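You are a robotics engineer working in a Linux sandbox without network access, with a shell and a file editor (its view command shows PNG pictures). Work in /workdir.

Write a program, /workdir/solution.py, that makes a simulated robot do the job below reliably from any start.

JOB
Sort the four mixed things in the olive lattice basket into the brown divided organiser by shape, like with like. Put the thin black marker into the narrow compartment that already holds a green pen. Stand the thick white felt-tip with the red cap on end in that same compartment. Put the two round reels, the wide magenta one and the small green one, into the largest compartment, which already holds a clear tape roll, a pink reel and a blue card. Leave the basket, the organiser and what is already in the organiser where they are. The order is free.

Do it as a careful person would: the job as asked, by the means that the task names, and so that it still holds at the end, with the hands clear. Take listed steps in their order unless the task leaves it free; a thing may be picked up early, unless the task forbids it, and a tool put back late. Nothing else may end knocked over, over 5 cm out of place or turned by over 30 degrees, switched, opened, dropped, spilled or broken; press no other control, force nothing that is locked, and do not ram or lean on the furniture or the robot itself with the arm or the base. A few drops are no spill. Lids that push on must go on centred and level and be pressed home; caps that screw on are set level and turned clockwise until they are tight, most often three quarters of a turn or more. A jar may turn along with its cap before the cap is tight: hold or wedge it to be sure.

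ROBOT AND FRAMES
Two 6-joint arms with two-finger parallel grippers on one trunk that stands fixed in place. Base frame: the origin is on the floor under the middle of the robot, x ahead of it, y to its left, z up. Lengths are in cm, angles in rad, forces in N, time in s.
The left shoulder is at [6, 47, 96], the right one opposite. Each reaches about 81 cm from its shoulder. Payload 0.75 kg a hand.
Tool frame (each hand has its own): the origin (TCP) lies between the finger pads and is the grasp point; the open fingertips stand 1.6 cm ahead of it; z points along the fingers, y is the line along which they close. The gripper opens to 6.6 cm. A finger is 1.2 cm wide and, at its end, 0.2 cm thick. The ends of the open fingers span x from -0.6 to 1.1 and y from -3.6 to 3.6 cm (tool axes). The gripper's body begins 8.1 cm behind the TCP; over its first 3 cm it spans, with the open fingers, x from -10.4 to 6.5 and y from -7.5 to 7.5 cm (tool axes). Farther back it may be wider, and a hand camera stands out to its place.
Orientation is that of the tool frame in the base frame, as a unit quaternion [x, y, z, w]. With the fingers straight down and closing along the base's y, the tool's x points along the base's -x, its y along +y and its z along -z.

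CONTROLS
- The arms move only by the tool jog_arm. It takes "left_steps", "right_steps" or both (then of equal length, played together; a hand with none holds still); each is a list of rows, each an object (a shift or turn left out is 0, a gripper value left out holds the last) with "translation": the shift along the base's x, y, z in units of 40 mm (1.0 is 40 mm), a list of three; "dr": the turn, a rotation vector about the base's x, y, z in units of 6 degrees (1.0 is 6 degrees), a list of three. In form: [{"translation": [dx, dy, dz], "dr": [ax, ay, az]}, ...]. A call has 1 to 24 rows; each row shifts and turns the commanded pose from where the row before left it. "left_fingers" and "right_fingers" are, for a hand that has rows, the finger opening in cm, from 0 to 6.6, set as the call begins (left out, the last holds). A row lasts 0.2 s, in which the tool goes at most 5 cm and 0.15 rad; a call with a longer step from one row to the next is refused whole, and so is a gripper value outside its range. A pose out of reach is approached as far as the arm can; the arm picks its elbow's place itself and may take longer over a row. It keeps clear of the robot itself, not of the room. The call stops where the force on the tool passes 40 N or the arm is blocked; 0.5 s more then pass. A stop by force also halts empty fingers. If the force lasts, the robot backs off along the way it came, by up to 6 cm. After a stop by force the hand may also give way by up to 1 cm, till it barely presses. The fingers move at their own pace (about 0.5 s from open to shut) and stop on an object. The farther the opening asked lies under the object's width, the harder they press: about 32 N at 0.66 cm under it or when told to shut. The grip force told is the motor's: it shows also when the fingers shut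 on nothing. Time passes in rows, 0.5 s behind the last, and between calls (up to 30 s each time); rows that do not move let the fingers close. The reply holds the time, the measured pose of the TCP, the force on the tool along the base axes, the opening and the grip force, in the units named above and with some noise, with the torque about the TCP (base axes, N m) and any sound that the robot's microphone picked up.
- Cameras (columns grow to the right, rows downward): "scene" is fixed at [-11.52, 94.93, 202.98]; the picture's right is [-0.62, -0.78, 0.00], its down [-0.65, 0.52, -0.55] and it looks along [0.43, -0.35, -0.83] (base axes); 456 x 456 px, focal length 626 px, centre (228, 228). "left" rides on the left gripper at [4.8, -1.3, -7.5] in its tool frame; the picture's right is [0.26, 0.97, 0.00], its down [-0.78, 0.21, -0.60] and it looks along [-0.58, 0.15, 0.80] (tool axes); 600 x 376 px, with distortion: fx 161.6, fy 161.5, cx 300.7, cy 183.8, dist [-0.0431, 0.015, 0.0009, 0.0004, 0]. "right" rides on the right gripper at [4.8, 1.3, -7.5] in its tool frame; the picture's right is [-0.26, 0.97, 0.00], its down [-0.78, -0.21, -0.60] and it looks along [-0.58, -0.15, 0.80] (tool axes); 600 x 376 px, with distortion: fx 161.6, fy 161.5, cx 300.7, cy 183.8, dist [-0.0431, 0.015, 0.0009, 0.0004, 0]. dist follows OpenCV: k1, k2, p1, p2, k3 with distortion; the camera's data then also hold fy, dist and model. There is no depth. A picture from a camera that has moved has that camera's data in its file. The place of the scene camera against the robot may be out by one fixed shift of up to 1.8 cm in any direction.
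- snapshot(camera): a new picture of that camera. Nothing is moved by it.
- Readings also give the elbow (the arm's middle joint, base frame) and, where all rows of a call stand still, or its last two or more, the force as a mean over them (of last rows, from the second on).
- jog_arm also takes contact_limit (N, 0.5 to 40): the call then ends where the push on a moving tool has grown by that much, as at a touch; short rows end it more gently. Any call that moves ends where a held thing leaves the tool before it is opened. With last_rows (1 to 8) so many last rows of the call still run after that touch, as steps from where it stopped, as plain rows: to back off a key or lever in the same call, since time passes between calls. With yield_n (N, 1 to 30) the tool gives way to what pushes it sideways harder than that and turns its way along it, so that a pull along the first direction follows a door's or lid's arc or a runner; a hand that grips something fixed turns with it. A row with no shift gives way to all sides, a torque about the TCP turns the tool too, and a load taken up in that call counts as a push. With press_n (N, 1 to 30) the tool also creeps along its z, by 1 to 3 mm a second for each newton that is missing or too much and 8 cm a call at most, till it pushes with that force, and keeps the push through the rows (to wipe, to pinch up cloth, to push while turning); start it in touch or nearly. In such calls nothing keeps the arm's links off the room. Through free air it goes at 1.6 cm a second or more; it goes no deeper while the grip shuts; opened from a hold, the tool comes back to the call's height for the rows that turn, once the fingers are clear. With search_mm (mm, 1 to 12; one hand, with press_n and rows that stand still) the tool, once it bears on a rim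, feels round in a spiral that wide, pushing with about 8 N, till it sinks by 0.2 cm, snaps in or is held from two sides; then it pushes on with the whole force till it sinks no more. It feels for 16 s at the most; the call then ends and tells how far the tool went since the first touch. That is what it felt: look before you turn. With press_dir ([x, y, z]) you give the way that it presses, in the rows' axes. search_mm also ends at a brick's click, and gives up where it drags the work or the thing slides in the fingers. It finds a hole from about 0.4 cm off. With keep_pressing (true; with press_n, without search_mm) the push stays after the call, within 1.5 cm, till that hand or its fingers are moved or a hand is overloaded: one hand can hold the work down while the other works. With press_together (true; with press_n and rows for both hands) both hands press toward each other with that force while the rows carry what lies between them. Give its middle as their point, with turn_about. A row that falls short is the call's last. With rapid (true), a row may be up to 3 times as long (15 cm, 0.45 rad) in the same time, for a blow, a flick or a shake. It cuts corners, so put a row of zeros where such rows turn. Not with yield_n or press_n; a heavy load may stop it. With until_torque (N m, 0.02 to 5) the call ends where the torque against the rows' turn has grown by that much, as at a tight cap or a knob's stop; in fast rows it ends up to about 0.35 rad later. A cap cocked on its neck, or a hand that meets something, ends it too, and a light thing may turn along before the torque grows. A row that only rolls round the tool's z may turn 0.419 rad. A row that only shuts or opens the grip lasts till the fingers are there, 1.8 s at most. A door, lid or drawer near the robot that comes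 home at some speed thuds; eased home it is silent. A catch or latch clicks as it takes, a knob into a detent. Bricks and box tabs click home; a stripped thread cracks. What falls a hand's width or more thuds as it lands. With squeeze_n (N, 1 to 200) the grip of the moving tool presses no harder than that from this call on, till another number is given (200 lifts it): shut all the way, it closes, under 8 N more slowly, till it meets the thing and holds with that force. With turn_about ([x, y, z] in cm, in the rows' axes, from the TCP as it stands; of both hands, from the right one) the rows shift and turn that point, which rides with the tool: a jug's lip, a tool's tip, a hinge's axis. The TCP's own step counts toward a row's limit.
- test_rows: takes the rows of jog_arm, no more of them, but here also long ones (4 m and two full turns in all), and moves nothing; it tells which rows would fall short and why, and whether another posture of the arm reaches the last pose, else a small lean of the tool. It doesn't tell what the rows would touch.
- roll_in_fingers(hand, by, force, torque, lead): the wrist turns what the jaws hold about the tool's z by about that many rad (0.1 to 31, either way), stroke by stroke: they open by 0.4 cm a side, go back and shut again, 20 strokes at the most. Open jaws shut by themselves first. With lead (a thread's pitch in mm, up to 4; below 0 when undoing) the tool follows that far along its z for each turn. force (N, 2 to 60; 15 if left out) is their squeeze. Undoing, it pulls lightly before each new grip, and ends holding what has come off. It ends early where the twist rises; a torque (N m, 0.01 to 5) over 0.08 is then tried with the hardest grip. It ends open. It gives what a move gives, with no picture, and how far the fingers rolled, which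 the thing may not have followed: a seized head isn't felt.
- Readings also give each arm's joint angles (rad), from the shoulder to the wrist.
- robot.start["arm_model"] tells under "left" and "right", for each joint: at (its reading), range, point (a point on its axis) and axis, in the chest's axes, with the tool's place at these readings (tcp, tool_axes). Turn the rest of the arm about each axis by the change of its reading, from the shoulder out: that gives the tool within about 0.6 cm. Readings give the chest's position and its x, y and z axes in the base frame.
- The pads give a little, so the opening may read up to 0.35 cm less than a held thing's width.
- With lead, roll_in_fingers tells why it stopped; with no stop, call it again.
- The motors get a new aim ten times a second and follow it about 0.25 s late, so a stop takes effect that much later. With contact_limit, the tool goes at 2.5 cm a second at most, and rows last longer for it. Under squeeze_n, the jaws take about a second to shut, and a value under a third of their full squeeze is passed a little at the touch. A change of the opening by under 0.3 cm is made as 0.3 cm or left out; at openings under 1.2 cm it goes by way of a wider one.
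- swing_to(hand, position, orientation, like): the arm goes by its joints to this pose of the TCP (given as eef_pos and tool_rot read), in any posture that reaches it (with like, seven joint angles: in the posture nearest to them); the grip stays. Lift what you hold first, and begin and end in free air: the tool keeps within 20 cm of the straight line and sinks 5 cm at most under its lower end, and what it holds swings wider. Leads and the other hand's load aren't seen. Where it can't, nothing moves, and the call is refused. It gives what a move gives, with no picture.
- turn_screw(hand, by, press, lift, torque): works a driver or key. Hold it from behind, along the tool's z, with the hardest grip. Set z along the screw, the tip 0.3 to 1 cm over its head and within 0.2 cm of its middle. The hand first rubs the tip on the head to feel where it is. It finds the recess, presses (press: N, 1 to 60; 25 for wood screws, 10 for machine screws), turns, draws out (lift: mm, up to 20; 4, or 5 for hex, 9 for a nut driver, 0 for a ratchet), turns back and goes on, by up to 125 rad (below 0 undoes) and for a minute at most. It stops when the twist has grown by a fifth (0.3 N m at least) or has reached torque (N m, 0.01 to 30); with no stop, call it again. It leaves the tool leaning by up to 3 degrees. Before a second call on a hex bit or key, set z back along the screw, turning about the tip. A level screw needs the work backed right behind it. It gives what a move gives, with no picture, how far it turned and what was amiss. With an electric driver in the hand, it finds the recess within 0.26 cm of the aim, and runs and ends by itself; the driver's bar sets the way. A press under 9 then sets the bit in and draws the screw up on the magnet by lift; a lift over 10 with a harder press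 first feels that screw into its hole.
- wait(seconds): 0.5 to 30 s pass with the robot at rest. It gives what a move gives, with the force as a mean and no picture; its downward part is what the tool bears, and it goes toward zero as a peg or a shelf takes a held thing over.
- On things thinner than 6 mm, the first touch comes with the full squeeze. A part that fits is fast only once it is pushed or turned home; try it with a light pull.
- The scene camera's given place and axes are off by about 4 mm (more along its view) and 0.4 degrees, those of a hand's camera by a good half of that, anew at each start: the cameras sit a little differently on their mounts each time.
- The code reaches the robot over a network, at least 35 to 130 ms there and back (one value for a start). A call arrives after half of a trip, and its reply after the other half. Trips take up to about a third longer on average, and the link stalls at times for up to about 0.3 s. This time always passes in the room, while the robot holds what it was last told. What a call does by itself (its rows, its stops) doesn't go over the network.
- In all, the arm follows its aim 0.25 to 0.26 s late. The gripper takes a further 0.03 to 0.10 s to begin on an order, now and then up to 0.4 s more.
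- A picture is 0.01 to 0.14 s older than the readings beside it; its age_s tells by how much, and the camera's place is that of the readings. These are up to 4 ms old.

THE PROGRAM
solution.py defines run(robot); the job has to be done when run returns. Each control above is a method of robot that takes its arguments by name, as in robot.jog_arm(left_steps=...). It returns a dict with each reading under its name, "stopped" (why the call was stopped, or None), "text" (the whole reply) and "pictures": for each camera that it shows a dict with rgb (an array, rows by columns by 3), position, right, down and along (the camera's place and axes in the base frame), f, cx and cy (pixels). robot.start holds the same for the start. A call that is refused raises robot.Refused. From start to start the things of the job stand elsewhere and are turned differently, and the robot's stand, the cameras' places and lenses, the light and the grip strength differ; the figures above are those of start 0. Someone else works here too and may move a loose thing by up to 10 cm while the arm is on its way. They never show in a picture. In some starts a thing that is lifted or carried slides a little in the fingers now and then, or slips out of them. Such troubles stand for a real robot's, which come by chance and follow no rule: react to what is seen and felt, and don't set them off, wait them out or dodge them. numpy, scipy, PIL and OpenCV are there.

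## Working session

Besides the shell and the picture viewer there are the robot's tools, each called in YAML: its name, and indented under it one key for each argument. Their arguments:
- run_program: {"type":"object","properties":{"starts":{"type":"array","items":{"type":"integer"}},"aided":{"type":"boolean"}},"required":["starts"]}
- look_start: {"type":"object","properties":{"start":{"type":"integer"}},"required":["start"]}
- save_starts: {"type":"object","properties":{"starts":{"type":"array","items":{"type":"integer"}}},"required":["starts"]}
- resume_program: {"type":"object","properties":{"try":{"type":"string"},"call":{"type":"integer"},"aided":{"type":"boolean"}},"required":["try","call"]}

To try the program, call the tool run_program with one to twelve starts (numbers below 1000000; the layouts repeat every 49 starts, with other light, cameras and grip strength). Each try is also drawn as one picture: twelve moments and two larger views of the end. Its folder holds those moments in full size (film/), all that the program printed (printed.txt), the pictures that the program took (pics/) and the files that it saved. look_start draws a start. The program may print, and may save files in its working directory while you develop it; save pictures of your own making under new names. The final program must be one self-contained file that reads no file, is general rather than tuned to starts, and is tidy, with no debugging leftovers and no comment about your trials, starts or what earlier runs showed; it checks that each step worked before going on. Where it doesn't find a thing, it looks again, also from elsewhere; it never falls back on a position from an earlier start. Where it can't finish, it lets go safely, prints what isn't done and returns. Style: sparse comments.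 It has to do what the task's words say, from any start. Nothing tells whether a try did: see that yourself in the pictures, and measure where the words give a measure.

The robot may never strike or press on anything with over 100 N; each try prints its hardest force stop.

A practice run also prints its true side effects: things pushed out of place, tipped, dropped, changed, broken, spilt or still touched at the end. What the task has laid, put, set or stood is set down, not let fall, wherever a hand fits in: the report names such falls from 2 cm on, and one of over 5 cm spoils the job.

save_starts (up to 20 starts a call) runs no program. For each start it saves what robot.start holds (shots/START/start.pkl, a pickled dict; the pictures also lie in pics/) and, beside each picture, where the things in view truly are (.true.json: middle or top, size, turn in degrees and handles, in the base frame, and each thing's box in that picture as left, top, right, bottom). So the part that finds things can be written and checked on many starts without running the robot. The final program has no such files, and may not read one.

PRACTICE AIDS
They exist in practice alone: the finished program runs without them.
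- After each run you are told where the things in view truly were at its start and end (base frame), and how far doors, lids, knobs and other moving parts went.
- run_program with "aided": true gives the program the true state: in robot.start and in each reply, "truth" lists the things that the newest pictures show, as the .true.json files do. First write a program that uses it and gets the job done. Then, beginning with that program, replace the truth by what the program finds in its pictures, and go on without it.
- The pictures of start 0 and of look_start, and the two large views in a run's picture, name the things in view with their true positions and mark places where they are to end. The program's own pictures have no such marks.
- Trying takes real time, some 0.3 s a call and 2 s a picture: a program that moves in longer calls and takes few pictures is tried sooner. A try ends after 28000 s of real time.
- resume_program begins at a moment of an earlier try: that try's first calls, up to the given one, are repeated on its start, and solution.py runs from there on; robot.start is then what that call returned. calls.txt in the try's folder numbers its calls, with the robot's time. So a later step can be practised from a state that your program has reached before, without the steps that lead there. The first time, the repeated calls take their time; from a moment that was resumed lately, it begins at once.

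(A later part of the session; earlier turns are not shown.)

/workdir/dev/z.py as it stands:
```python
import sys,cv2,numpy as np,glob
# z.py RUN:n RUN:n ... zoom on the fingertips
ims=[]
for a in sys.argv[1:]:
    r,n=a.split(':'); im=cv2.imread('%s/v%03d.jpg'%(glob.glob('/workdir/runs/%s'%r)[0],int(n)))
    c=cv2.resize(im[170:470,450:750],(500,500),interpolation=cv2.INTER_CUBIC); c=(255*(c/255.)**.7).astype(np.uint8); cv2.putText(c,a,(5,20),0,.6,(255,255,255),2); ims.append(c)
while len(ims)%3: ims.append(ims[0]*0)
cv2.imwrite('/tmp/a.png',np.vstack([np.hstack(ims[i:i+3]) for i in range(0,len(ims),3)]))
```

```bash
cd /workdir && cat src/h_arm.py src/i_room.py
```

```text
# ---------------------------------------------------------------- moving an arm

class Trouble(Exception):
    """A step did not go as planned."""


class Slipped(Trouble):
    pass


class Arm:
    """A joint rests behind its aim by its friction, so each aim leads by the lag last seen in that direction."""
    LAG = np.array([[-0.004, 0.005, -0.004, -0.005, -0.006, -0.005], [0.004, 0.035, 0.012, 0.004, 0.006, 0.005]])
    LAG_RANGE = np.array([[-0.016, -0.012, -0.024, -0.025, -0.025, -0.02], [0.016, 0.075, 0.035, 0.025, 0.025, 0.02]])
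    LEAST_STEP = np.array([0.0008, 0.002, 0.0015, 0.002, 0.002, 0.003])
    STILL = {"translation": [0, 0, 0]}

    def __init__(self, robot, name):
        self.robot, self.name = robot, name
        side = 1 if name == "left" else -1
        self.shoulder = np.array([6.0, 47.0 * side, 96.0])
        self.mirror = np.array([-side, 1, 1, -side, 1, -side])
        self.offset, self.lag = np.zeros(6), self.LAG.copy()
        self.held = self.hold = self.hold_seen = None
        self.read(robot.start)
        self.aim, self.synced = self.joints - self.lag.mean(axis=0), False
        self.home, self.looked_from = self.tool(), self.joints
        self.given_mount = inv(self.read_tool) @ View(robot.start["pictures"][name]).place
        self.mount, self.mount_fits = self.given_mount, []

    def read(self, reply):
        self.joints = np.delete(reply[self.name + "_joint angles"], 2) * self.mirror
        self.width = reply[self.name + "_gripper_width"]
        self.read_tool = pose(reply[self.name + "_eef_pos"],
                              Rotation.from_quat(reply[self.name + "_tool_rot"]).as_matrix())

    def read_camera(self, place):
        """Takes up what the arm has settled since its last move."""
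        tool = place @ inv(self.given_mount)
        self.joints = self.joints + self.solve(tool) - self.solve(self.read_tool)
        self.read_tool = tool

    def nudge(self, d):
        self.offset = self.offset + d

    def tool(self):
        return forward(self.shoulder, self.joints + self.offset)

    def camera(self, joints, d=0):
        return forward(self.shoulder, joints + self.offset + d) @ self.mount

    def solve(self, tool):
        return backward(self.shoulder, tool)

    def hulls(self):
        tool = self.tool()
        q = self.joints + self.offset
        elbow = self.shoulder + UPPER_ARM * (turn_z(q[0]) @ turn_y(q[1] + UPPER_ARM_SLANT))[:, 2]
        chain = [self.shoulder - 18 * UP, self.shoulder, elbow, apply(tool, -HAND * UP)]
        ball = corners((-4.5,) * 3, (4.5,) * 3)
        return ([np.r_[a + ball, b + ball] for a, b in zip(chain, chain[1:])]
                + [apply(tool, corners(*box)) for box in BODY]
                + [apply(tool, finger_sections(self.width, side).reshape(-1, 3)) for side in (1, -1)])

    def calibrate(self, view):
        """Corrects the camera's place on the hand by where it sees the fingertips."""
        d, match, cov = fit(view, lambda eye: fingertip_edges(self.width),
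                            lambda d: inv(shifted(self.given_mount, d)), [0.25] * 3, tries=6)
        if match > 0.5:
            self.mount_fits.append(d)
            self.mount = shifted(self.given_mount, np.median(self.mount_fits, axis=0))

    def fit_hold(self, view, thing, hold, spread, tries):
        """The match and the pose, in the tool frame, of a thing expected at hold."""
        def placing(d):
            return inv(self.mount) @ nudged(pose(TIP), d) @ pose(-TIP) @ hold

        d, match, _ = fit(view, thing.edges, placing, spread, tries, reach=6)
        return match, self.mount @ placing(d)

    def sync(self):
        """Makes the robot's own aim known. For free air only."""
        if not self.synced:
            tool = forward(self.shoulder, self.aim)
            try:
                self.read(self.robot.swing_to(hand=self.name, position=tool[:3, 3].tolist(),
                                              orientation=Rotation.from_matrix(tool[:3, :3]).as_quat().tolist(),
                                              like=np.insert(self.aim * self.mirror, 2, 0).tolist()))
            except self.robot.Refused:
                return
            self.synced = True

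    def jog(self, rows, **options):
        try:
            reply = self.robot.jog_arm(**{self.name + "_steps": rows}, **options)
        except self.robot.Refused as refusal:
            raise Trouble(f"a move was refused ({refusal})")
        width = self.width
        self.read(reply)
        if reply["stopped"]:
            self.aim, self.synced = self.joints.copy(), False
        if self.held and not options and self.width < 0.5 * width:
            raise Slipped(f"the {self.held.name} slipped out")
        if reply["stopped"]:
            raise Trouble(f"the arm was stopped ({reply['stopped']})")

    def fingers(self, width):
        self.jog([self.STILL] * 5, **{self.name + "_fingers": float(np.clip(width, 0, 6.6))})

    def rise(self, height):
        goal = shifted(self.tool(), height * UP)
        self.reach(goal if joint_room(self.solve(goal)) > 0 else self.tool() @ pose(-height * UP), tolerance=1, tries=1)

    def follow(self, path, pace=2.5):
        """Goes through these true joint angles, by at most pace (cm) a row."""
        at, lag, way = self.joints, self.joints - self.aim, np.zeros(6)
        aims = [self.aim]
        for q in path:
            step = np.where(np.abs(q - self.offset - at) > self.LEAST_STEP, q - self.offset - at, 0)
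            way = np.where(step, np.sign(step), way)
            lag = np.where(step, np.where(step > 0, *self.lag), lag)
            if len(aims) == 1:
                aims.append(at - lag)
            at = at + step
            aims.append(at - lag)
        rows, passed = [], []
        for a, b in zip(aims, aims[1:]):
            whole = gap(forward(self.shoulder, a), forward(self.shoulder, b))
            count = 1 + int(max(np.linalg.norm(whole[:3]) / pace, np.linalg.norm(whole[3:]) / 0.12))
            points = np.linspace(a, b, count + 1)
            for c, d in zip(points, points[1:]):
                step = gap(forward(self.shoulder, c), forward(self.shoulder, d))
                rows.append({"translation": (step[:3] / 4).tolist(), "dr": (step[3:] / np.radians(6)).tolist()})
                passed.append(d)
        for i in range(0, len(rows), 23):
            self.aim = passed[i:i + 23][-1]
            self.jog(rows[i:i + 23] + [self.STILL])
        lag = np.clip(self.joints - self.aim, *self.LAG_RANGE)
        self.lag = np.where([way > 0, way < 0], lag, self.lag)

    def reach(self, tool, point=TIP, tolerance=0.1, tries=4):
        """Goes straight to a pose nearby and returns how far the point (tool frame) stays off its place."""
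        def error(q):
            return gap(forward(self.shoulder, q) @ pose(point), tool @ pose(point)) * (1, 1, 1, 4, 4, 4)

        for _ in range(tries):
            q = self.joints + self.offset
            left = error(q)
            if np.linalg.norm(left) < tolerance:
                break
            start, count = self.tool(), 1 + int(np.linalg.norm(left) / 1.2)
            path = [self.solve(nudged(start, gap(start, tool) * (i + 1) / count)) for i in range(count)]
            if min(map(joint_room, path)) < -0.12:
                raise Trouble("a pose is out of the arm's range")
            # The shoulder sticks and jumps, so the other joints make up for it where they can.
            free = np.delete(np.eye(6), 1, axis=0)
            jac = np.stack([(left - error(q + 1e-4 * e)) / 1e-4 for e in free], 1)
            spared = q + np.linalg.solve(jac.T @ jac + 2 * np.eye(5), jac.T @ left) @ free
            if count == 1 and (abs(path[0][1] - q[1]) < 0.005 or np.linalg.norm(error(spared)) < 0.8 * tolerance):
                path = [spared]
            self.follow(path, pace=1.2)
        return error(self.joints + self.offset)[:3]


class SceneCamera:
    name, joints = "scene", None

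    def __init__(self, robot):
        self.place = View(robot.start["pictures"]["scene"]).place

    def nudge(self, d):
        self.place = nudged(self.place, d)

    def camera(self, joints, d=np.zeros(6)):
        return nudged(self.place, d)


# ---------------------------------------------------------------- looking at the room

TRUNK = ((-20, -55, 70), (16, 55, 82))
STAND = (((-8, -8, 0), (8, 8, 72)), ((-22, -22, 0), (22, 22, 6)))
SNUG = np.array([0.1, 0.06, 0.1, 0.03, 0.025, 0.02])
SLID = np.array([0.7, 0.15, 0.7, 0.1, 0.25, 0.06])


class Room:
    def __init__(self, robot):
        self.robot = robot
        self.arms = [Arm(robot, "left"), Arm(robot, "right")]
        self.scene = SceneCamera(robot)
        self.organiser, self.basket, self.things = Organiser(), Basket(), [MagentaReel(), GreenReel(), FeltTip(), Marker()]
        self.items = [self.organiser, self.basket] + self.things
        self.belief = Belief(self.arms + [self.scene] + self.items)
        self.belief.loosen(self.scene, [1.0] * 3 + [0.007] * 3)
        for arm in self.arms:
            self.belief.loosen(arm, np.radians([0.7, 0.6, 0.6, 2.2, 2.2, 2.5]))
        self.clutter = self.top = None

    def lying(self, *but):
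        return [item for item in self.items
                if item.pose is not None and item not in but and all(item is not arm.held for arm in self.arms)]

    def gap(self, p, *but):
        return np.min([box_gap(p, *TRUNK)] + [item.gap(p) for item in self.lying(*but)], axis=0)

    def clutter_gap(self, p):
        return both(self.clutter[map_cells(p)], p[..., 2] - TABLE - 13)

    def floor_at(self, xy):
        return TABLE + max([0] + [box.floor for box in self.lying(*self.things) if box.covers(xy)])

    def nearest_arm(self, p):
        return min(self.arms, key=lambda arm: np.linalg.norm(arm.shoulder[:2] - p[:2]))

    def view(self, owner):
        reply = self.robot.snapshot(camera=owner.name)
        view = View(reply["pictures"][owner.name])
        if owner is self.scene:
            view.attach(owner)
            view.hide([hull for arm in self.arms for hull in arm.hulls()] + [corners(*b) for b in (TRUNK,) + STAND])
            return view
        owner.read_camera(view.given_place)
        travelled = np.sqrt(0.05 + np.abs(owner.joints - owner.looked_from).max())
        self.belief.loosen(owner, travelled * np.radians([0.15, 0.2, 0.2, 0.5, 0.5, 0.5]))
        owner.looked_from = owner.joints
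        if not owner.held and len(owner.mount_fits) < 7:
            owner.calibrate(view)
        view.attach(owner)
        blot_fingers(view, owner.width, owner.mount)
        if owner.held:
            self.see_held(view, owner)
        return view

    def assess(self, view, item, tries=4):
        return self.belief.assess(view, item, lambda p: self.gap(p, item), tries)

    def track(self, view, item, least=0.6):
        """Refines the item's pose. True if it is seen about where expected, None if that place is out of sight."""
        self.belief.loosen(item, 0.02 * FLAT)
        match, adopt = self.assess(view, item, 10)
        if match is None:
            return None
        if match < 0.9 and self.choose(view, item, [(0, item.pose, FLAT, 16)], max(match + 0.08, least + 0.1)):
            return True
        if match > least:
            adopt()
        return bool(match > least)

    def choose(self, view, item, guesses, least):
        """Takes the best of the guesses (bonus, pose, spread, tries) if the picture bears it out."""
        kept = item.pose, self.belief.cov.copy()
        best = None
        for bonus, item.pose, spread, tries in guesses:
            self.belief.restart(item, spread)
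            match, adopt = self.assess(view, item, tries)
            if match is not None and match > least and (best is None or match + bonus > best[0]):
                best = match + bonus, item.pose, self.belief.cov.copy(), adopt
        item.pose, self.belief.cov = best[1:3] if best else kept
        if best:
            best[3]()
            if isinstance(item, Container) and kept[0] is not None:
                self.carry_contents(item, kept[0])
        return best is not None

    def carry_contents(self, box, before):
        moved = box.pose @ inv(before)
        for thing in self.lying(self.organiser, self.basket):
            if box.covers(apply(moved, thing.pose[:3, 3])):
                thing.pose = moved @ thing.pose
                self.belief.loosen(thing, 0.2 * FLAT)

    def find_container(self, view, box):
        other = self.basket if box is self.organiser else self.organiser
        plain = view.without(other.placed_hulls() if other.pose is not None else [])
        guesses = [(0, at, FLAT * (0.7, 0.7, 1, 1, 1, 0.5), 3) for at in container_guesses(plain, box)]
        return self.choose(view, box, guesses, 0.72)

    def spots(self, view, thing, middle, reach, level=0.0):
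        if thing.dark:
            view = view.without([hull for box in self.lying(*self.things) for hull in box.placed_hulls()])
        return patches(view, thing, middle[:2], reach, level)

    def find_thing(self, view, thing, middle, least=0.8):
        """Looks for the thing round the middle: lying flat, or else at any slant or on top of the organiser."""
        spots = [(contrast, xy, self.floor_at(xy), along) for contrast, xy, along in self.spots(view, thing, middle, 16)]
        flat = [(contrast, at, FLAT * (0.6, 0.6, 1, 1, 1, 1), 6)
                for contrast, *spot in spots for at in thing.lying(*spot)]
        if self.choose(view, thing, flat, 0.85):
            return True
        spots = spots[:2] + [(contrast, xy, TABLE + RIM, along)
                             for contrast, xy, along in self.spots(view, thing, middle, 16, RIM)[:2]
                             if self.organiser.covers(xy)]
        slanted = [(contrast - 0.05, at, ANYHOW, 16) for contrast, *spot in spots for at in thing.slanted(*spot)]
        return self.choose(view, thing, flat + slanted, least)

    def find_settled(self, view, thing):
        """Looks for the thing where it should have come to rest in the organiser."""
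        frame = self.organiser.pose
        guesses = [(-0.1 * i, frame @ at, spread, 24)
                   for i, (at, spread) in enumerate(thing.settled(inv(frame) @ thing.pose, self.support(thing)[0]))]
        return self.choose(view, thing, guesses, 0.6)

    def stowed(self, thing):
        """Whether the thing's low end is down in its compartment."""
        if thing not in self.lying():
            return False
        ends = apply(inv(self.organiser.pose) @ thing.pose, [UP * thing.length / 2, -UP * thing.length / 2])
        low = ends[np.argmin(ends[:, 2])]
        return polygon_gap(low, thing.compartment) < 0.3 and low[2] < RIM - 2

    def support(self, thing):
        """The height and the place, in the organiser, of what the thing is to rest on."""
        for other in self.things:
            if other is not thing and isinstance(other, Reel) and isinstance(thing, Reel) and self.stowed(other):
                at = inv(self.organiser.pose) @ other.pose
                if at[2, 3] < FLOOR + 1.5:
                    return apply(at, other.points)[:, 2].max(), at[:2, 3]
        return FLOOR, thing.target[0]

    def see_held(self, view, arm):
        """Measures how the held thing sits in the fingers, then takes it out of the view."""
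        thing = arm.held
        points = apply(arm.tool() @ arm.hold, thing.points)
        before_organiser = view.sees(points) & ~view.without(self.organiser.placed_hulls()).sees(points)
        if not (thing.dark and before_organiser.any()):
            match, hold = arm.fit_hold(view, thing, arm.hold, SNUG, 4)
            slid_match, slid = arm.fit_hold(view, thing, arm.hold, SLID, 24)
            if slid_match > max(0.8, 0.54 + 0.5 * match):
                match, hold = slid_match, slid
            if match > 0.7:
                arm.hold = hold
            arm.hold_seen = match > 0.45
        blot(view, apply(inv(arm.mount) @ arm.hold, thing.points))

    def map_table(self, view):
        """Notes how far each spot is inside the clear table top, and how far from whatever else stands there."""
        def depth(mask):
            return CELL * (cv2.distanceTransform(mask, cv2.DIST_L2, 5) - cv2.distanceTransform(1 - mask, cv2.DIST_L2, 5))

        rgb, seen = from_above(view, TABLE)
        ground = on_level(MAP, TABLE)
        boxes = self.lying(*self.things)
        shown = sample(np.ones_like(view.free), view.project(ground)) > 0.99
        hidden = shown & ~view.without([h for box in boxes for h in box.placed_hulls(solid=True)], 5).sees(ground)
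        pale = bare(rgb) & seen
        beyond = sum((pale & (rgb.min(axis=2) > 0.75))[map_cells(MAP * share)] for share in np.arange(0.3, 1, 0.02))
        clutter = np.uint8((beyond >= 4) & ~hidden & ~bare(rgb))
        self.clutter = -depth(cv2.morphologyEx(clutter, cv2.MORPH_OPEN, np.ones((7, 7))))
        smooth = cv2.blur(rgb, (3, 3))
        top = np.uint8(pale & (smooth[..., 0] < 1.05 * smooth[..., 2]))
        if boxes:
            cells = map_cells(np.concatenate([apply(box.pose, at_height(box.outline, 0)) for box in boxes]))
            cv2.fillConvexPoly(top, cv2.convexHull(np.int32(cells[::-1]).T.copy()), 1)
            parts = cv2.connectedComponents(top, connectivity=4)[1]
            top = np.uint8(parts == parts[map_cells(boxes[0].pose[:3, 3])])
        self.top = depth(cv2.morphologyEx(top, cv2.MORPH_CLOSE, np.ones((7, 7))))
```

```bash
cd /workdir && cat src/j_plan.py
```

```text
# ---------------------------------------------------------------- planning

HOVER = 7.0
TOO_RISKY = 25.0
# A way into the organiser: the tool's orientation and the leading point's places there, and the hold it is meant for.
Descent = namedtuple("Descent", "cost turn places hold")


def risk(clearance):
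    return np.exp(np.minimum((0.3 - clearance) / 0.15, 30))


def strain(arm, tools):
    """The cost of being near a joint's limit, or so stretched that friction reads as a large force."""
    joints = np.array([arm.solve(tool) for tool in tools])
    room = min(map(joint_room, joints))
    return 2 * np.exp(-room / 0.08) + 4 * np.exp((0.5 - joints[:, 2].min()) / 0.15) if room > 0 else np.inf


def hand_risk(room, tool, width, *but):
    body = apply(tool, BODY_POINTS)
    return (risk(room.gap(apply(tool, finger_points(round(width, 1))), *but).min())
            + risk(min(room.gap(body).min(), body[:, 2].min() - TABLE) - 0.5)
            + 3 / (1 + np.exp(room.clutter_gap(body).min() / 1.5)))


def reach_cost(arm, tool):
    return strain(arm, [tool, shifted(tool, HOVER * UP)])


def standing_risk(room, tool, opening, *but):
    return max(hand_risk(room, shifted(tool, lift * UP), opening, *but) for lift in (0, 1.5))


def spread_out(cost):
    """The least cost of getting to each cell by a small step aside."""
    for axis in (0, 1):
        padded = np.pad(np.swapaxes(cost, 0, axis), ((3, 3), (0, 0)), constant_values=np.inf)
        cost = np.swapaxes(np.min([padded[i:len(padded) - 6 + i] + 0.002 * (i - 3) ** 2 for i in range(7)], 0), 0, axis)
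    return cost


class Lowering:
    """Finds the roomiest way down into a thing's compartment, with the hand's orientation kept."""
    LEVEL, ABOVE = 3, 9.8

    def __init__(self, room, thing):
        self.room, self.thing, self.costs = room, thing, {}
        box = room.organiser
        self.field = box.field
        self.support, target = room.support(thing)
        for other in room.things:
            if other is not thing and room.stowed(other) and isinstance(other, Pen):
                at = inv(other.pose) @ box.pose
                self.field = np.minimum(self.field, box.tabulate(lambda p: other.own_gap(apply(at, p))))
        x, y = [np.arange(lo, hi, box.STEP) for lo, hi in zip(*thing.window)]
        self.cells = np.stack(np.meshgrid(x, y, indexing="ij"), -1)
        self.drops = np.arange(0.15, self.ABOVE - self.support, self.LEVEL * box.STEP)
        self.off_target = 0.5 * np.sum((self.cells - target) ** 2, axis=2, keepdims=True) / thing.target[1] ** 2

    def end_cost(self, base):
        """The cost of letting go at each cell and level, if the lowest level has the leading point at base."""
        fall = self.drops - self.drops[0] + base[2] - self.support - self.thing.rest
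        return self.off_target + np.interp(fall, self.thing.falls, self.thing.fall_costs, right=np.inf)

    def clearance(self, points, levels):
        """The least gap of the points, for each cell of the window and each level."""
        box = self.room.organiser
        least = np.full(self.cells.shape[:2] + (levels,), 3, np.float32)
        nx, ny, _ = least.shape
        cells = np.rint((points + np.r_[self.cells[0, 0], 0] - box.CORNER) / box.STEP).astype(int)
        cells[:, 2] = np.maximum(cells[:, 2], 0)
        for i, j, k in cells[np.all((cells >= 0) & (cells < np.array(self.field.shape) - (nx, ny, 0)), axis=1)]:
            block = self.field[i:i + nx, j:j + ny, k:k + self.LEVEL * levels:self.LEVEL]
            np.minimum(least[..., :block.shape[2]], block, out=least[..., :block.shape[2]])
        return least

    def way_down(self, points, base):
        costs = 0.25 * risk(self.clearance(points, len(self.drops)))
        for level in range(len(self.drops) - 2, -1, -1):
            costs[..., level] += spread_out(costs[..., level + 1])
        total = costs + self.end_cost(base)
        *cell, end = np.unravel_index(np.argmin(total), total.shape)
        places = []
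        for level in range(end, len(self.drops)):
            if places:
                steps = (self.cells - self.cells[tuple(cell)]) / self.room.organiser.STEP
                aside = np.where(np.abs(steps).max(axis=2) < 3.5, 0.002 * np.sum(steps ** 2, axis=2), np.inf)
                cell = np.unravel_index(np.argmin(costs[..., level] + aside), aside.shape)
            places.insert(0, np.r_[self.cells[tuple(cell)], self.drops[level] - self.drops[0]])
        return total.min(), np.array(places)

    def tool(self, turn, place, hold):
        return self.room.organiser.pose @ pose(place, turn) @ pose(-self.thing.lead(hold))

    def plan(self, arm, hold, width, shortlist=8):
        thing = self.thing
        width = round(width + thing.release, 1)
        own = apply(hold, thing.points) - thing.lead(hold)
        fingers = finger_points(width) - thing.lead(hold)
        options = []
        for turn, cost in thing.attitudes(hold):
            base = (self.support + self.drops[0] - (own @ turn[2]).min()) * UP
            end = self.tool(turn, base + np.r_[thing.target[0], 0], hold)
            cost += strain(arm, [end, shifted(end, self.drops[-1] * UP)])
            if cost < TOO_RISKY and end[2, 2] < -0.1:
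                points = np.r_[own, fingers] @ turn.T + base
                rough = np.min(risk(self.clearance(points[points[:, 2] < 9][::2], 5)) + self.end_cost(base)[..., :5])
                rough += risk(self.room.gap(apply(end, BODY_POINTS[::4]) + UP).min())
                options.append((cost + rough, cost, turn, base, points))
        best = Descent(np.inf, None, None, hold)
        for _, cost, turn, base, points in sorted(options, key=first)[:shortlist]:
            way_cost, places = self.way_down(points, base)
            tools = [self.tool(turn, place, hold) for place in places[::-3] + base]
            cost += way_cost + strain(arm, tools) + max(hand_risk(self.room, t, width, *self.room.items) for t in tools)
            if cost < best.cost:
                best = Descent(cost, turn, places + base, hold)
        return best

    def cost(self, arm, grip):
        hold = inv(grip.tool) @ self.thing.pose
        axis = hold[:3, 2] * np.sign(hold[:3, 2] @ (1, 2, 4))
        key = (arm.name,) + tuple(np.round(np.r_[hold[:3, 3], 2 * axis], 1))
        if key not in self.costs:
            self.costs[key] = self.plan(arm, hold, grip.width, shortlist=4).cost
        return self.costs[key]


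def best_grip(room, thing, lowering=None, limit=TOO_RISKY):
    """The cheapest (cost, arm, grip); with a lowering, the way into the compartment counts too."""
    best = limit, None, None
    arms = [arm for arm in room.arms if np.linalg.norm(thing.pose[:3, 3] - arm.shoulder) < 84]
    options = [(grip.cost + reach_cost(arm, grip.tool), arm, grip) for grip in thing.grips() for arm in arms]
    for cost, arm, grip in sorted(options, key=first):
        if cost + 0.3 > best[0]:
            break
        cost += standing_risk(room, grip.tool, grip.opening)
        if lowering and cost < best[0]:
            cost += lowering.cost(arm, grip)
        best = min(best, (cost, arm, grip), key=first)
    return best


def best_layby(room, lowering, arm, hold, width):
    """The cheapest (cost, tool pose) at which to lay the thing down, so that it can be taken better."""
    thing, best = lowering.thing, (2 * TOO_RISKY, None)
    between = (room.basket.pose[:3, 3] + room.organiser.pose[:3, 3]) / 2
    spots = [xy for xy in MAP[::4, ::4][room.top[::4, ::4] > 3] if not room.organiser.covers(xy)
             and (room.basket.covers(xy) or np.linalg.norm(xy - between[:2]) < 24)]
    spots.sort(key=lambda xy: np.linalg.norm(xy - between[:2]) - 20 * room.basket.covers(xy))
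    kept, tried = thing.pose, set()
    for xy, turn in itertools.product(spots, np.radians(np.arange(0, 360, 20))):
        at = flat_pose(*xy, turn, room.floor_at(xy)) @ thing.level(hold)
        tool, points = shifted(at @ inv(hold), 0.25 * UP), apply(at, thing.points)
        key = tuple(np.round(np.r_[xy, at[:3, 2]], 1))
        if key in tried or room.top[map_cells(points)].min() < 1.8:
            continue
        cost = reach_cost(arm, tool) + risk(room.gap(points, thing).min() - 0.4)
        if cost < 2 and cost + standing_risk(room, tool, width + thing.release, thing) < 2:
            tried.add(key)
            thing.pose = at
            later, taker, _ = best_grip(room, thing, lowering, min(best[0] - cost - 0.1, TOO_RISKY))
            if taker:
                best = cost + later, tool
                if best[0] < min(lowering.costs.values()) + 2.5:
                    break
    thing.pose = kept
    return best


def against_table(room, arm, tool):
    """A pose near this one from which the camera sees the held thing against the bare table."""
    def cost(t):
        eye = apply(t, arm.mount[:3, 3])
        ends = apply(t @ arm.hold, arm.held.ends)
        ground = eye + (ends - eye) * (TABLE - eye[2]) / np.minimum(ends[:, 2:] - eye[2], -0.1)
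        sight = np.linspace(ends, ground, 12).reshape(-1, 3)
        dim = (room.top[map_cells(ground)].min() < 2 or room.gap(sight).min() < 2
               or any(room.organiser.covers(p) for p in ground))
        return 4 * dim + strain(arm, [t]) + hand_risk(room, t, arm.width) + 0.02 * apart(arm.tool(), t)

    return min((shifted(tool, r * heading(a) + 2 * UP) for r in (7, 12, 18) for a in np.arange(12) * np.pi / 6), key=cost)


def route(room, arm, goal):
    """Joint angles along a way to the goal that keeps the hand and what it holds above everything."""
    start = arm.tool()
    begin, end = arm.solve(start), arm.solve(goal)
    points = [BODY_POINTS[::3], finger_points(round(arm.width, 1))[::3]]
    middle = arm.hold[:3, 3] if arm.held else TIP
    points = np.concatenate(points + ([apply(arm.hold, arm.held.points[::3])] if arm.held else []))

    def clearance(tool):
        p = apply(tool, points)
        return min(room.gap(p).min(), p[:, 2].min() - TABLE, room.clutter_gap(p).min() + 1)

    def raised(tool, lift):
        wrist = apply(tool, -HAND * UP) + lift * UP - arm.shoulder
        reach = np.sqrt(max(59.6 ** 2 - wrist[2] ** 2, 0))
        return shifted(tool, lift * UP - unit(wrist * (1, 1, 0)) * max(np.hypot(*wrist[:2]) - reach, 0))

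    count = 2 + int(max(np.abs(end - begin).max() / 0.1, np.linalg.norm(gap(start, goal)[:3]) / 2))
    shares = np.linspace(0, 1, count)
    margins = np.min([np.full(count, 2.5), clearance(start) - 0.3 + 0.5 * np.arange(count),
                      clearance(goal) - 0.3 + 0.5 * np.arange(count)[::-1]], axis=0)
    for straight in (1, 0.5, 0):
        tools = [forward(arm.shoulder, begin + s * (end - begin)) for s in shares]
        tools = [shifted(t, straight * ((1 - s) * apply(start, middle) + s * apply(goal, middle) - apply(t, middle)))
                 for t, s in zip(tools, shares)]
        needs = [next((lift for lift in range(24) if clearance(shifted(t, lift * UP)) > m), 24)
                 for t, m in zip(tools, margins)]
        lifts = np.max(needs - 0.7 * np.maximum(np.abs(np.arange(count)[:, None] - np.arange(count)) - 1, 0), axis=1)
        steps = ([(start, lift) for lift in np.arange(0, lifts[0], 2)] + list(zip(tools, lifts))
                 + [(goal, lift) for lift in np.arange(0, lifts[-1], 2)[::-1]])
        path = np.array([arm.solve(raised(*step)) for step in steps])
        if min(map(joint_room, path)) > min(joint_room(begin), 0) - 0.08 and np.abs(np.diff(path, axis=0)).max() < 0.45:
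            return path[1:]
    raise Trouble("there is no way for the hand")
```

```bash
cd /workdir && cat src/k_job.py; cat dev/debug.py dev/build.py
```

```text
# ---------------------------------------------------------------- the job

SCAN = [(45, 47), (45, -47), (40, 15), (40, -15), (35, 75), (35, -75), (60, 35), (60, -35), (58, 65), (58, -65)]


class Job:
    def __init__(self, robot):
        self.room = Room(robot)
        self.placed = set()
        self.last_place, self.doubted = {}, {}

    # -- getting about

    def park(self, *arms):
        for arm in arms:
            if apart(arm.tool(), arm.home) > 8:
                arm.sync()
                arm.follow(route(self.room, arm, arm.home))

    def travel(self, arm, goal):
        self.park(*[other for other in self.room.arms if other is not arm])
        arm.sync()
        arm.follow(route(self.room, arm, goal))

    def overlook(self, p, turn=0.0):
        """A picture from above the point."""
        options = []
        for arm, lean in itertools.product(self.room.arms, np.arange(0, 1.1, 0.1)):
            out = unit(np.r_[p[:2] - arm.shoulder[:2], 0])
            z = out * np.sin(lean) - UP * np.cos(lean)
            tool = pose(np.r_[p[:2] - 20 * z[:2], TABLE + 19], axes(rot(turn * UP) @ -out, z))
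            options.append((strain(arm, [tool]) + lean + 0.003 * apart(arm.tool(), tool), arm, tool))
        cost, arm, tool = min(options, key=first)
        if np.isinf(cost):
            return None
        self.travel(arm, tool)
        if arm.width < 6 and not arm.held:
            arm.fingers(6.6)
        return self.room.view(arm)

    # -- finding

    def container_views(self):
        room = self.room
        self.park(*room.arms)
        yield room.view(room.scene)
        for spot in SCAN:
            yield self.overlook(np.array(spot))
            yield room.view(room.scene)

    def find_container(self, box):
        room = self.room
        for view in self.container_views():
            if view and room.find_container(view, box):
                above = self.overlook(box.pose[:3, 3])
                if above and (room.track(above, box, 0.7) or room.find_container(above, box)):
                    return
        raise Trouble(f"the {box.name} is not to be found")

    def survey(self, p, turn=0.0):
        """A picture from above the point, with the containers near it checked."""
        view = self.overlook(p, turn)
        for box in (self.room.organiser, self.room.basket):
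            if view and np.linalg.norm(box.pose[:2, 3] - p[:2]) < 16 and self.room.track(view, box) is False:
                self.find_container(box)
                view = self.overlook(p, turn)
        return view

    def places_to_search(self, thing):
        room = self.room
        near = self.last_place.get(thing, room.basket.pose[:3, 3])
        yield from (near, room.basket.pose[:3, 3], room.organiser.pose[:3, 3])
        self.park(*room.arms)
        for _, xy, _ in room.spots(room.view(room.scene), thing, near, 30)[:2]:
            yield xy
        for a in np.arange(5) * 0.4 * np.pi:
            yield near + 17 * heading(a)

    def find(self, thing):
        room, thing.pose = self.room, None
        for least, turn in ((0.8, 0.0), (0.68, 1.3)):
            for place in self.places_to_search(thing):
                view = self.survey(place, turn)
                if view and room.find_thing(view, thing, place, least):
                    return self.update(view, place)
        raise Trouble(f"the {thing.name} is not to be found")

    def update(self, view, place):
        """Checks on the loose things round the place."""
        room = self.room
        for thing in room.things:
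            if thing in self.placed or thing is view.owner.held:
                continue
            if thing.pose is not None and np.linalg.norm(thing.pose[:2, 3] - place[:2]) < 14:
                if room.track(view, thing, 0.7) is False:
                    thing.pose = None
            if thing.pose is None:
                room.find_thing(view, thing, place, 0.85)
            if thing.pose is not None:
                self.last_place[thing] = thing.pose[:3, 3]

    # -- handling

    def confirm(self, view, item, least):
        """Makes sure that the item is still in its place. A doubt that a survey has cleared is not raised again."""
        before = item.pose
        if item in self.doubted and np.linalg.norm(gap(self.doubted[item], before)[:3]) < 0.7:
            least = 0.3
        if self.room.track(view, item, least) is False or np.linalg.norm(gap(before, item.pose)[:3]) > 1.5:
            self.doubted[item] = before
            raise Trouble(f"the {item.name} seems to have been moved")

    def take(self, arm, thing, grip):
        room = self.room
        self.travel(arm, shifted(grip.tool, HOVER * UP))
        arm.fingers(grip.opening)
        for lift in (HOVER, 3.0):
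            arm.reach(shifted(grip.tool, lift * UP), tolerance=0.4, tries=2)
            view = room.view(arm)
            self.confirm(view, thing, 0.55)
            for other in room.lying(thing, room.organiser, *self.placed, *self.doubted):
                if lift == HOVER and other.gap(thing.pose[:3, 3]) < 6:
                    self.confirm(view, other, 0.45)
            grip = min(thing.grips(), key=lambda g: apart(g.tool, grip.tool) + abs(g.opening - grip.opening))
            if standing_risk(room, grip.tool, grip.opening) > TOO_RISKY:
                raise Trouble(f"the way to the {thing.name} is not free")
        arm.reach(shifted(grip.tool, 1.4 * UP), tolerance=0.15)
        short = arm.reach(grip.tool, tries=3)
        if np.linalg.norm(short) > 0.55:
            raise Trouble(f"the fingers did not get down round the {thing.name}")
        arm.fingers(0)
        if not -0.6 < arm.width - grip.width < 0.5:
            arm.fingers(grip.opening)
            raise Trouble(f"the fingers missed the {thing.name}")
        out = thing.pose[:3, 2] * np.sign(thing.pose[2, 2]) if room.stowed(thing) and isinstance(thing, Pen) else UP
        arm.held, arm.hold_seen, self.doubted = thing, True, {}
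        arm.hold = shifted(inv(grip.tool) @ thing.pose, short @ grip.tool[:3, :3] * (1, 0, 1))
        arm.reach(shifted(grip.tool, HOVER * out), tolerance=1, tries=1)
        room.view(arm)

    def let_go(self, arm, floor):
        """Opens the fingers. A reel that clings to the finger in its hole is pressed off on the floor."""
        room, thing, tool, width = self.room, arm.held, arm.tool(), arm.width
        arm.held, thing.pose = None, tool @ arm.hold
        self.last_place[thing] = thing.pose[:3, 3]
        room.belief.loosen(thing, 0.5 * FLAT)
        arm.fingers(width + 0.15 + thing.release)
        if not thing.clings:
            return
        hanging = shifted(arm.hold, (0, np.sign(arm.hold[1, 3]) * (arm.width - width) / 2, 0))
        drop = apply(thing.pose, thing.points)[:, 2].min() - floor
        for press in (0.3, 0.5, 0.7, 0.9):
            arm.reach(shifted(tool, UP), tolerance=0.3, tries=2)
            match, seen = arm.fit_hold(room.view(arm), thing, hanging, 2 * SNUG, 4)
            if match < 0.7 or np.linalg.norm(gap(hanging, seen)[:3]) > 0.5:
                return
            arm.reach(shifted(tool, -(drop + press) * UP), tolerance=0.2, tries=2)

    def lay_down(self, arm, lowering):
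        """Lays the held thing where it can be taken afresh."""
        room, thing = self.room, arm.held
        tool = best_layby(room, lowering, arm, arm.hold, arm.width)[1]
        if tool is None:
            tool = flat_pose(*room.basket.pose[:2, 3], 0, TABLE + 0.6) @ thing.level(arm.hold) @ inv(arm.hold)
            tool = min((pose(tool[:3, 3], rot(a * UP) @ tool[:3, :3]) for a in np.arange(12) * np.pi / 6),
                       key=lambda t: reach_cost(arm, t) + standing_risk(room, t, arm.width))
        self.travel(arm, shifted(tool, 4 * UP))
        view = room.view(arm)
        room.track(view, room.basket if room.basket.covers(tool[:3, 3]) else room.organiser)
        points = np.r_[apply(arm.hold, thing.points), finger_points(round(arm.width, 1))]
        floor = room.floor_at(tool[:3, 3])
        tool = shifted(tool, (floor + 0.1 - apply(tool, points)[:, 2].min()) * UP)
        arm.reach(shifted(tool, 1.4 * UP), tolerance=0.2)
        arm.reach(tool, tolerance=0.15, tries=2)
        self.let_go(arm, floor)
        arm.reach(shifted(tool, 5 * UP), tolerance=1, tries=1)
        thing.pose = None

    def descend(self, arm, lowering, way):
        """Lowers the held thing along the way and lets go. If anything is amiss it backs out and returns False."""
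        room, thing = self.room, arm.held

        def go(level, tolerance=0.15, tries=4):
            tool = lowering.tool(way.turn, way.places[level], arm.hold)
            off = arm.reach(tool, thing.lead(arm.hold), tolerance, tries)
            landed = level >= last - 1 and -0.9 < off[2] < 0
            return np.linalg.norm(off[:2] if landed else off) < 0.45

        def look():
            seen = room.track(room.view(arm), room.organiser)
            return seen is not False and np.abs(apply(arm.hold, thing.ends) - apply(way.hold, thing.ends)).max() < 0.6

        last = len(way.places) - 1
        levels = sorted({0, min(5, last), last, *range(7, last, 2)})
        if not look():
            return False
        for i, level in enumerate(levels):
            if not go(level) or level in (5, 9, 13) and not (look() and go(level)):
                for back in levels[:i][::-1]:
                    go(back, 0.3, 2)
                return False
        tools = [lowering.tool(way.turn, way.places[level], arm.hold) for level in levels[-2::-1]]
        self.let_go(arm, TABLE + lowering.support)
        self.placed.add(thing)
        for tool in [arm.tool() @ pose(-4.5 * UP)] if isinstance(thing, Pen) else tools:
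            if tool[2, 3] > arm.tool()[2, 3] + 0.3:
                arm.reach(tool, tolerance=0.35, tries=2)
        return True

    def stow(self, arm, lowering):
        room = self.room
        for _ in range(4):
            way = lowering.plan(arm, arm.hold, arm.width + 0.15)
            if way.cost > TOO_RISKY:
                break
            top = lowering.tool(way.turn, way.places[0], arm.hold)
            if arm.held.dark:
                self.travel(arm, against_table(room, arm, top))
                room.view(arm)
            if not arm.hold_seen:
                break
            self.travel(arm, top)
            if self.descend(arm, lowering, way):
                return
            if room.track(room.view(arm), room.organiser) is False:
                self.find_container(room.organiser)
        self.lay_down(arm, lowering)

    # -- the whole

    def check(self):
        """Looks into the organiser and takes whatever is not in its place off the list."""
        room = self.room
        view = self.survey(apply(room.organiser.pose, (-5, 0, 0)))
        for thing in [thing for thing in room.things if thing in self.placed]:
            released = thing.pose
            if thing.dark:
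                # It does not show in the dark slot, so it is looked for round the organiser instead.
                if not room.find_thing(view, thing, released[:3, 3], 0.9) or room.organiser.covers(thing.pose[:3, 3]):
                    thing.pose = released
            elif not room.find_settled(view, thing) and not room.find_thing(view, thing, released[:3, 3], 0.7):
                thing.pose = None
            if not self.in_place(thing):
                self.placed.discard(thing)

    def in_place(self, thing):
        return self.room.stowed(thing) and (not isinstance(thing, FeltTip) or abs(thing.pose[2, 2]) > 0.85)

    def sort_one(self, thing):
        room = self.room
        if thing.pose is not None:
            self.update(self.survey(thing.pose[:3, 3]), thing.pose[:3, 3])
        if thing.pose is None:
            self.find(thing)
        if self.in_place(thing):
            self.placed.add(thing)
            return
        lowering = Lowering(room, thing)
        cost, arm, grip = best_grip(room, thing, lowering)
        if cost > 4.5:
            easiest, giver, handy = best_grip(room, thing)
            if giver and easiest + best_layby(room, lowering, giver, inv(handy.tool) @ thing.pose, handy.width)[0] < cost - 2:
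                self.take(giver, thing, handy)
                return self.lay_down(giver, lowering)
        if arm is None:
            raise Trouble(f"there is no safe grip on the {thing.name}")
        self.take(arm, thing, grip)
        self.stow(arm, lowering)
        if thing in self.placed:
            self.check()

    def recover(self):
        """Gets both hands empty and clear."""
        for arm in self.room.arms:
            thing = arm.held
            if thing and arm.width < 0.4:
                arm.held, thing.pose = None, None
                self.last_place[thing] = apply(arm.tool(), TIP)
            if arm.tool()[2, 3] < TABLE + 12:
                arm.rise(6)
            if arm.held:
                self.lay_down(arm, Lowering(self.room, thing))

    def attempt(self, step, *arguments):
        try:
            step(*arguments)
            return True
        except Trouble as trouble:
            print(f"Note: {trouble}.")
            return False

    def begin(self):
        room = self.room
        view = room.view(room.scene)
        found = [room.find_container(view, box) for box in (room.organiser, room.basket)]
        room.map_table(view)
        for box, seen in zip((room.organiser, room.basket), found):
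            above = self.overlook(box.pose[:3, 3]) if seen else None
            if not (above and room.track(above, box, 0.7)):
                box.pose = None
                self.find_container(box)
        room.map_table(view)

    def sort(self):
        room = self.room
        if self.attempt(self.begin):
            for rounds, thing in itertools.product((6, 4), room.things):
                for _ in range(rounds):
                    if thing not in self.placed and not self.attempt(self.sort_one, thing):
                        self.attempt(self.recover) or self.attempt(self.recover)
        for arm in room.arms:
            if arm.held:
                self.attempt(self.let_go, arm, room.floor_at(arm.tool()[:3, 3]))
            self.attempt(self.park, arm)


def run(robot):
    job = Job(robot)
    job.sort()
    for thing in job.room.things:
        if thing not in job.placed:
            print(f"Not done: the {thing.name} is not in its place.")


# ================================================================ debug only
import time as _time, os as _os, traceback as _tb
np.set_printoptions(precision=2, suppress=True, linewidth=170)
_D = {"n": 0, "im": None, "view": None, "truth": {}, "clock": 0, "calls": 0, "log": open("debug.txt", "w"), "forces": open("forces.txt", "w"), "arms": {}, "force": np.zeros(3)}
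_NAMES = {'magenta reel': 'magenta ribbon reel', 'green reel': 'green thread reel', 'white felt-tip': 'marker pen', 'black marker': 'black marker'}
def _say(*a):
    print("%5.0f c%d" % (_D["clock"], _D["calls"]), *a, file=_D["log"], flush=True)
_print = print
def print(*a, **k):
    if not k: _say("PRINT", *a)
    _print(*a, **k)
def _flush():
    if _D["im"] is not None:
        cv2.imwrite("v%03d.jpg" % _D["n"], _D["im"], [cv2.IMWRITE_JPEG_QUALITY, 88])
def _draw(view, item, X, col):
    if view is not _D["view"]: return
    E = item.edges(inv(X)[:3, 3])
    if not len(E.p): return
    uv, n, s = edge_profiles(view, E, X, np.array([-.7, 0, .7]))
    for q, k in zip(uv, s.max(1)):
        if abs(q).max() < 1000:
            c = (col if k > .04 else (0, 0, 255)) if sample(view.free, q[None])[0] > .9 else (255, 128, 0)
            cv2.circle(_D["im"], tuple(np.int32(((q + .5) * 2 - .5) * 8)), 6, c, -1, shift=3)
def _wrap(cls, name, after):
    f = getattr(cls, name)
    def g(*a, **k):
        t = _time.process_time()
        try: r = f(*a, **k)
        except Trouble as e:
            _say(name, "TROUBLE", e); raise
        after(r, _time.process_time() - t, *a, **k); return r
    setattr(cls, name, g)
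def _true(item):
    x = _D["truth"].get(_NAMES.get(item.name, ""))
    if x is None or "centre" not in x: return ""
    return "true %s yaw %s tilt %s" % (x["centre"], x.get("yaw"), x.get("tilt"))
def _err(item, at):
    x = _D["truth"].get(_NAMES.get(item.name, ""))
    if x is None or "centre" not in x: return ""
    out = "err %s" % (at[:3, 3] - x["centre"])
    if isinstance(item, Pen): out += " tilt %.1f/%s" % (np.degrees(np.arcsin(abs(at[2, 2]))), x.get("tilt"))
    else: out += " tilt %.1f/%s" % (np.degrees(np.arccos(min(1, abs(at[2, 2])))), x.get("tilt"))
    return out
def _view(r, dt, v, owner):
    _flush(); _D["n"] += 1; _D["view"] = v
    _D["im"] = cv2.resize(v.rgb[:, :, ::-1].astype(np.uint8), None, fx=2, fy=2, interpolation=cv2.INTER_CUBIC)
    _say("VIEW", _D["n"], owner.name, owner.tool()[:3, 3] if owner.name != "scene" else "")
_wrap(View, "attach", _view)
_M = []
_wrap(Room, "assess", lambda r, dt, *a, **k: _M.append(None if r[0] is None else round(float(r[0]), 2)))
def _tracked(name):
    def after(r, dt, room, view, item, *a, **k):
        if item.pose is not None and r: _draw(view, item, inv(view.place) @ item.pose, (0, 255, 0))
        _say("  ", name, item.name, r, _M[:8], item.pose[:3, 3] if item.pose is not None else None, _err(item, item.pose) if item.pose is not None else "",
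             "off %s" % np.degrees(view.owner.offset) if view.joints is not None else "", "%.1fs" % dt); _M.clear()
    return after
for _n in ("track", "find_thing", "find_container", "find_settled"): _wrap(Room, _n, _tracked(_n))
def _held(r, dt, room, view, arm):
    free = view.free; view.free = _D["free"]
    _draw(view, arm.held, inv(arm.mount) @ arm.hold, (0, 255, 255))
    m = edge_match(view, (lambda E: E.keep(sample(view.free, view.pixels(apply(inv(arm.mount) @ arm.hold, E.p))) > .99))(arm.held.edges(apply(inv(arm.hold), arm.mount[:3, 3]))), inv(arm.mount) @ arm.hold)
    view.free = free
    _say("   held", arm.hold_seen, "%.2f" % m, _D.pop("fits", ""), "was", _D["hold"][:3, 3], _D["hold"][:3, 2], "now", arm.hold[:3, 3], arm.hold[:3, 2], "w %.2f" % arm.width, _err(arm.held, arm.tool() @ arm.hold))
_wrap(Arm, "fit_hold", lambda r, dt, arm, view, thing, hold, *a: _D.setdefault("fits", []).append("%.2f/%.2f" % (r[0], np.linalg.norm(r[1][:3, 3] - hold[:3, 3]))))
_see = Room.see_held
def _see2(room, view, arm):
    _D["free"] = view.free.copy(); _D["hold"] = arm.hold; return _see(room, view, arm)
Room.see_held = _see2
_wrap(Room, "see_held", _held)
_wrap(Arm, "__init__", lambda r, dt, arm, *a: _D["arms"].update({arm.name: arm}))
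_follow = Arm.follow
def _follow2(arm, *a, **k):
    _D["moves"] = _D.get("moves", 0) + 1; return _follow(arm, *a, **k)
Arm.follow = _follow2
def _reach(r, dt, arm, tool, *a, **k):
    _say("   reach z %.1f" % tool[2, 3], "left", r, "rot %.1f" % np.degrees(np.linalg.norm(gap(arm.tool(), tool)[3:])), "n", _D.get("moves"), "lag", (1000 * (arm.joints - arm.aim)).astype(int), "F %.0f q3 %.2f" % (np.linalg.norm(_D["force"]), arm.joints[2])); _D["moves"] = 0
_wrap(Arm, "reach", _reach)
_wrap(Arm, "fingers", lambda r, dt, arm, w: _say("   fingers %.2f -> %.2f" % (w, arm.width)))
_wrap(Job, "travel", lambda r, dt, job, arm, goal: (_say("TRAVEL", arm.name, goal[:3, 3], "z", goal[:3, 2], "q", arm.joints, "left", gap(arm.tool(), goal)[:3]), _D.update(moves=0)))
_wrap(Job, "take", lambda r, dt, job, arm, thing, grip: _say("TAKEN", thing.name))
_wrap(Job, "let_go", lambda r, dt, job, arm, *a: _say("LET GO", apply(inv(job.room.organiser.pose) @ arm.tool(), TIP), _D.pop("fits", "")))
_wrap(Job, "check", lambda r, dt, job: _say("CHECK", [(t.tint, _local(_NAMES[t.name])) for t in job.room.things if t in job.placed]))
_wrap(Job, "descend", lambda r, dt, *a: _say("DESCEND", r))
_wrap(Room, "spots", lambda r, dt, room, view, thing, *a: _M.append("c" + "/".join("%.2f" % s[0] for s in r)))
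_plan = Lowering.plan
def _plan2(self, arm, hold, width, shortlist=8):
    r = _plan(self, arm, hold, width, shortlist)
    if shortlist == 8: _say("PLAN cost %.1f" % r.cost, *(("tilt %.0f" % np.degrees(np.arccos(-r.turn[2, 2])), "z", r.turn[:, 2], r.places[[0, 5, 9, -1]].round(1).tolist()) if r.turn is not None else ()))
    return r
Lowering.plan = _plan2
_best = best_grip
def best_grip(room, thing, lowering=None, *a):
    t = _time.process_time(); r = _best(room, thing, lowering, *a)
    if not a: _say("GRIP", thing.name, "%.1f" % r[0], *((r[1].name, r[2].tool[:3, 3], "z", r[2].tool[:3, 2], r[2].opening) if r[1] else ()), "%.1fs" % (_time.process_time() - t))
    return r
_lay = best_layby
def best_layby(*a):
    t = _time.process_time(); r = _lay(*a); _say("LAYBY %.1f" % r[0], None if r[1] is None else r[1][:3, 3], "%.1fs" % (_time.process_time() - t)); return r
class _Robot:
    def __init__(self, robot): self._r = robot; self.start = robot.start; self.Refused = robot.Refused
    def __getattr__(self, name):
        f = getattr(self._r, name)
        def g(**k):
            r = f(**k); _D["calls"] += 1; _D["clock"] = r.get("clock", _D["clock"])
            if name == "snapshot": _D["truth"] = {x["name"]: x for x in r.get("truth") or []}; _watch(None)
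            if name == "jog_arm":
                h = "left" if "left_steps" in k else "right"
                _D["force"] = np.array(r[h + "_ft_force"])
                _print(_D["calls"], h, *r[h + "_joint angles"], *r[h + "_ft_force"], *r[h + "_ft_torque"], *_D["arms"][h].aim, file=_D["forces"], flush=True)
            if r.get("stopped"): _say("STOPPED", r["stopped"], r["text"][-600:] if "force" not in r["stopped"] else "")
            extra = [l for l in r.get("text", "").split("\n") if "sound" in l.lower() or "heard" in l.lower()]
            if extra: _say("SOUND", extra)
            return r
        return g
_run = run
def run(robot):
    try: _run(_Robot(robot))
    except Exception:
        _say(_tb.format_exc()); _print(_tb.format_exc())
    finally: _flush(); _say("END")
import pickle as _pk
_ARM = ("offset", "lag", "aim", "synced", "mount", "mount_fits", "given_mount", "hold", "hold_seen", "home", "looked_from")
def _dump(job, tag):
    r = job.room
    s = {"poses": [i.pose for i in r.items], "cov": r.belief.cov, "scene": r.scene.place, "clutter": np.float16(r.clutter), "top": np.float16(r.top),
         "arms": [dict({k: getattr(a, k) for k in _ARM}, held=a.held and a.held.name) for a in r.arms], "done": [t.name for t in job.placed]}
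    _pk.dump(s, open("state_c%d.pkl" % _D["calls"], "wb")); _say("STATE", tag)
def _restore(robot, s):
    st = dict(robot.start); st["pictures"] = {}
    for c in ("left", "right", "scene"): st["pictures"].update(robot.snapshot(camera=c)["pictures"])
    robot.start = st; job = Job(robot); r = job.room
    for i, p in zip(r.items, s["poses"]): i.pose = p
    r.belief.cov, r.scene.place, r.clutter = s["cov"], s["scene"], np.float64(s["clutter"]); r.top = np.float64(s.get("top", r.clutter))
    for a, x in zip(r.arms, s["arms"]):
        a.__dict__.update(x); a.held = next((t for t in r.things if t.name == x["held"]), None)
    job.placed = {t for t in r.things if t.name in s["done"]}
    return job
def _before(name):
    f = getattr(Job, name)
    def g(job, *a, **k):
        _dump(job, name); return f(job, *a, **k)
    setattr(Job, name, g)
for _n in ("sort_one", "stow", "let_go", "check"): _before(_n)
def _local(name):
    T = _D["truth"]; o = _D.get("org"); p = T.get(name)
    if o is None or p is None: return None
    a = np.radians(o["yaw"]); c = np.array(o.get("top", o.get("centre")))
    return np.round((np.array(p["centre"]) - c) @ rot(a * UP), 2), "yaw", (p["yaw"] - o["yaw"] + 180) % 360 - 180, "tilt", p.get("tilt")
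def _watch(room, *a):
    T = _D["truth"]
    _D["org"] = T.get("organiser big compartment", _D.get("org"))
    for n in ("organiser big compartment", "olive lattice basket", "green pen", "pink ribbon", "blue card sheet", "narrow tape roll"):
        if n in T:
            c = np.array(T[n].get("centre", T[n].get("top")))
            if n in _D.setdefault("was", {}) and np.abs(c - _D["was"][n]).max() > 0.15: _say("   MOVED", n, c - _D["was"][n]); _D["was"][n] = c
            _D["was"].setdefault(n, c)
import glob,sys
s=''.join(open(f).read() for f in sorted(glob.glob('/workdir/src/*.py')))
if 'debug' in sys.argv: s+=open('/workdir/dev/debug.py').read()
open('/workdir/solution.py','w').write(s)
compile(s,'solution.py','exec');print(len(s.split('\n')),'lines')
```

```bash
cd /workdir && python dev/build.py debug && python dev/z.py 015_start2:7 015_start2:8 015_start1:35 015_start1:36; cat dev/s.py
```

```text
1962 lines
import sys,glob,re
for d in sorted(glob.glob('/workdir/runs/%s*'%sys.argv[1])):
    try: L=open(d+'/debug.txt').read().split('\n')
    except FileNotFoundError: print(d,'no log'); continue
    print('==',d.split('/')[-1])
    checks=[l for l in L if ' CHECK' in l]; last=None
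    for l in L:
        if re.search('PRINT|STOPPED|SOUND|MOVED|DESCEND False|LAYBY|held False|Error|File "|END$',l) and 'DESCEND True' not in l or (checks and l is checks[-1]):
            print(re.sub(r'array\(|\)|\'|  +',' ',l)[:260].replace('  ',' '))
```

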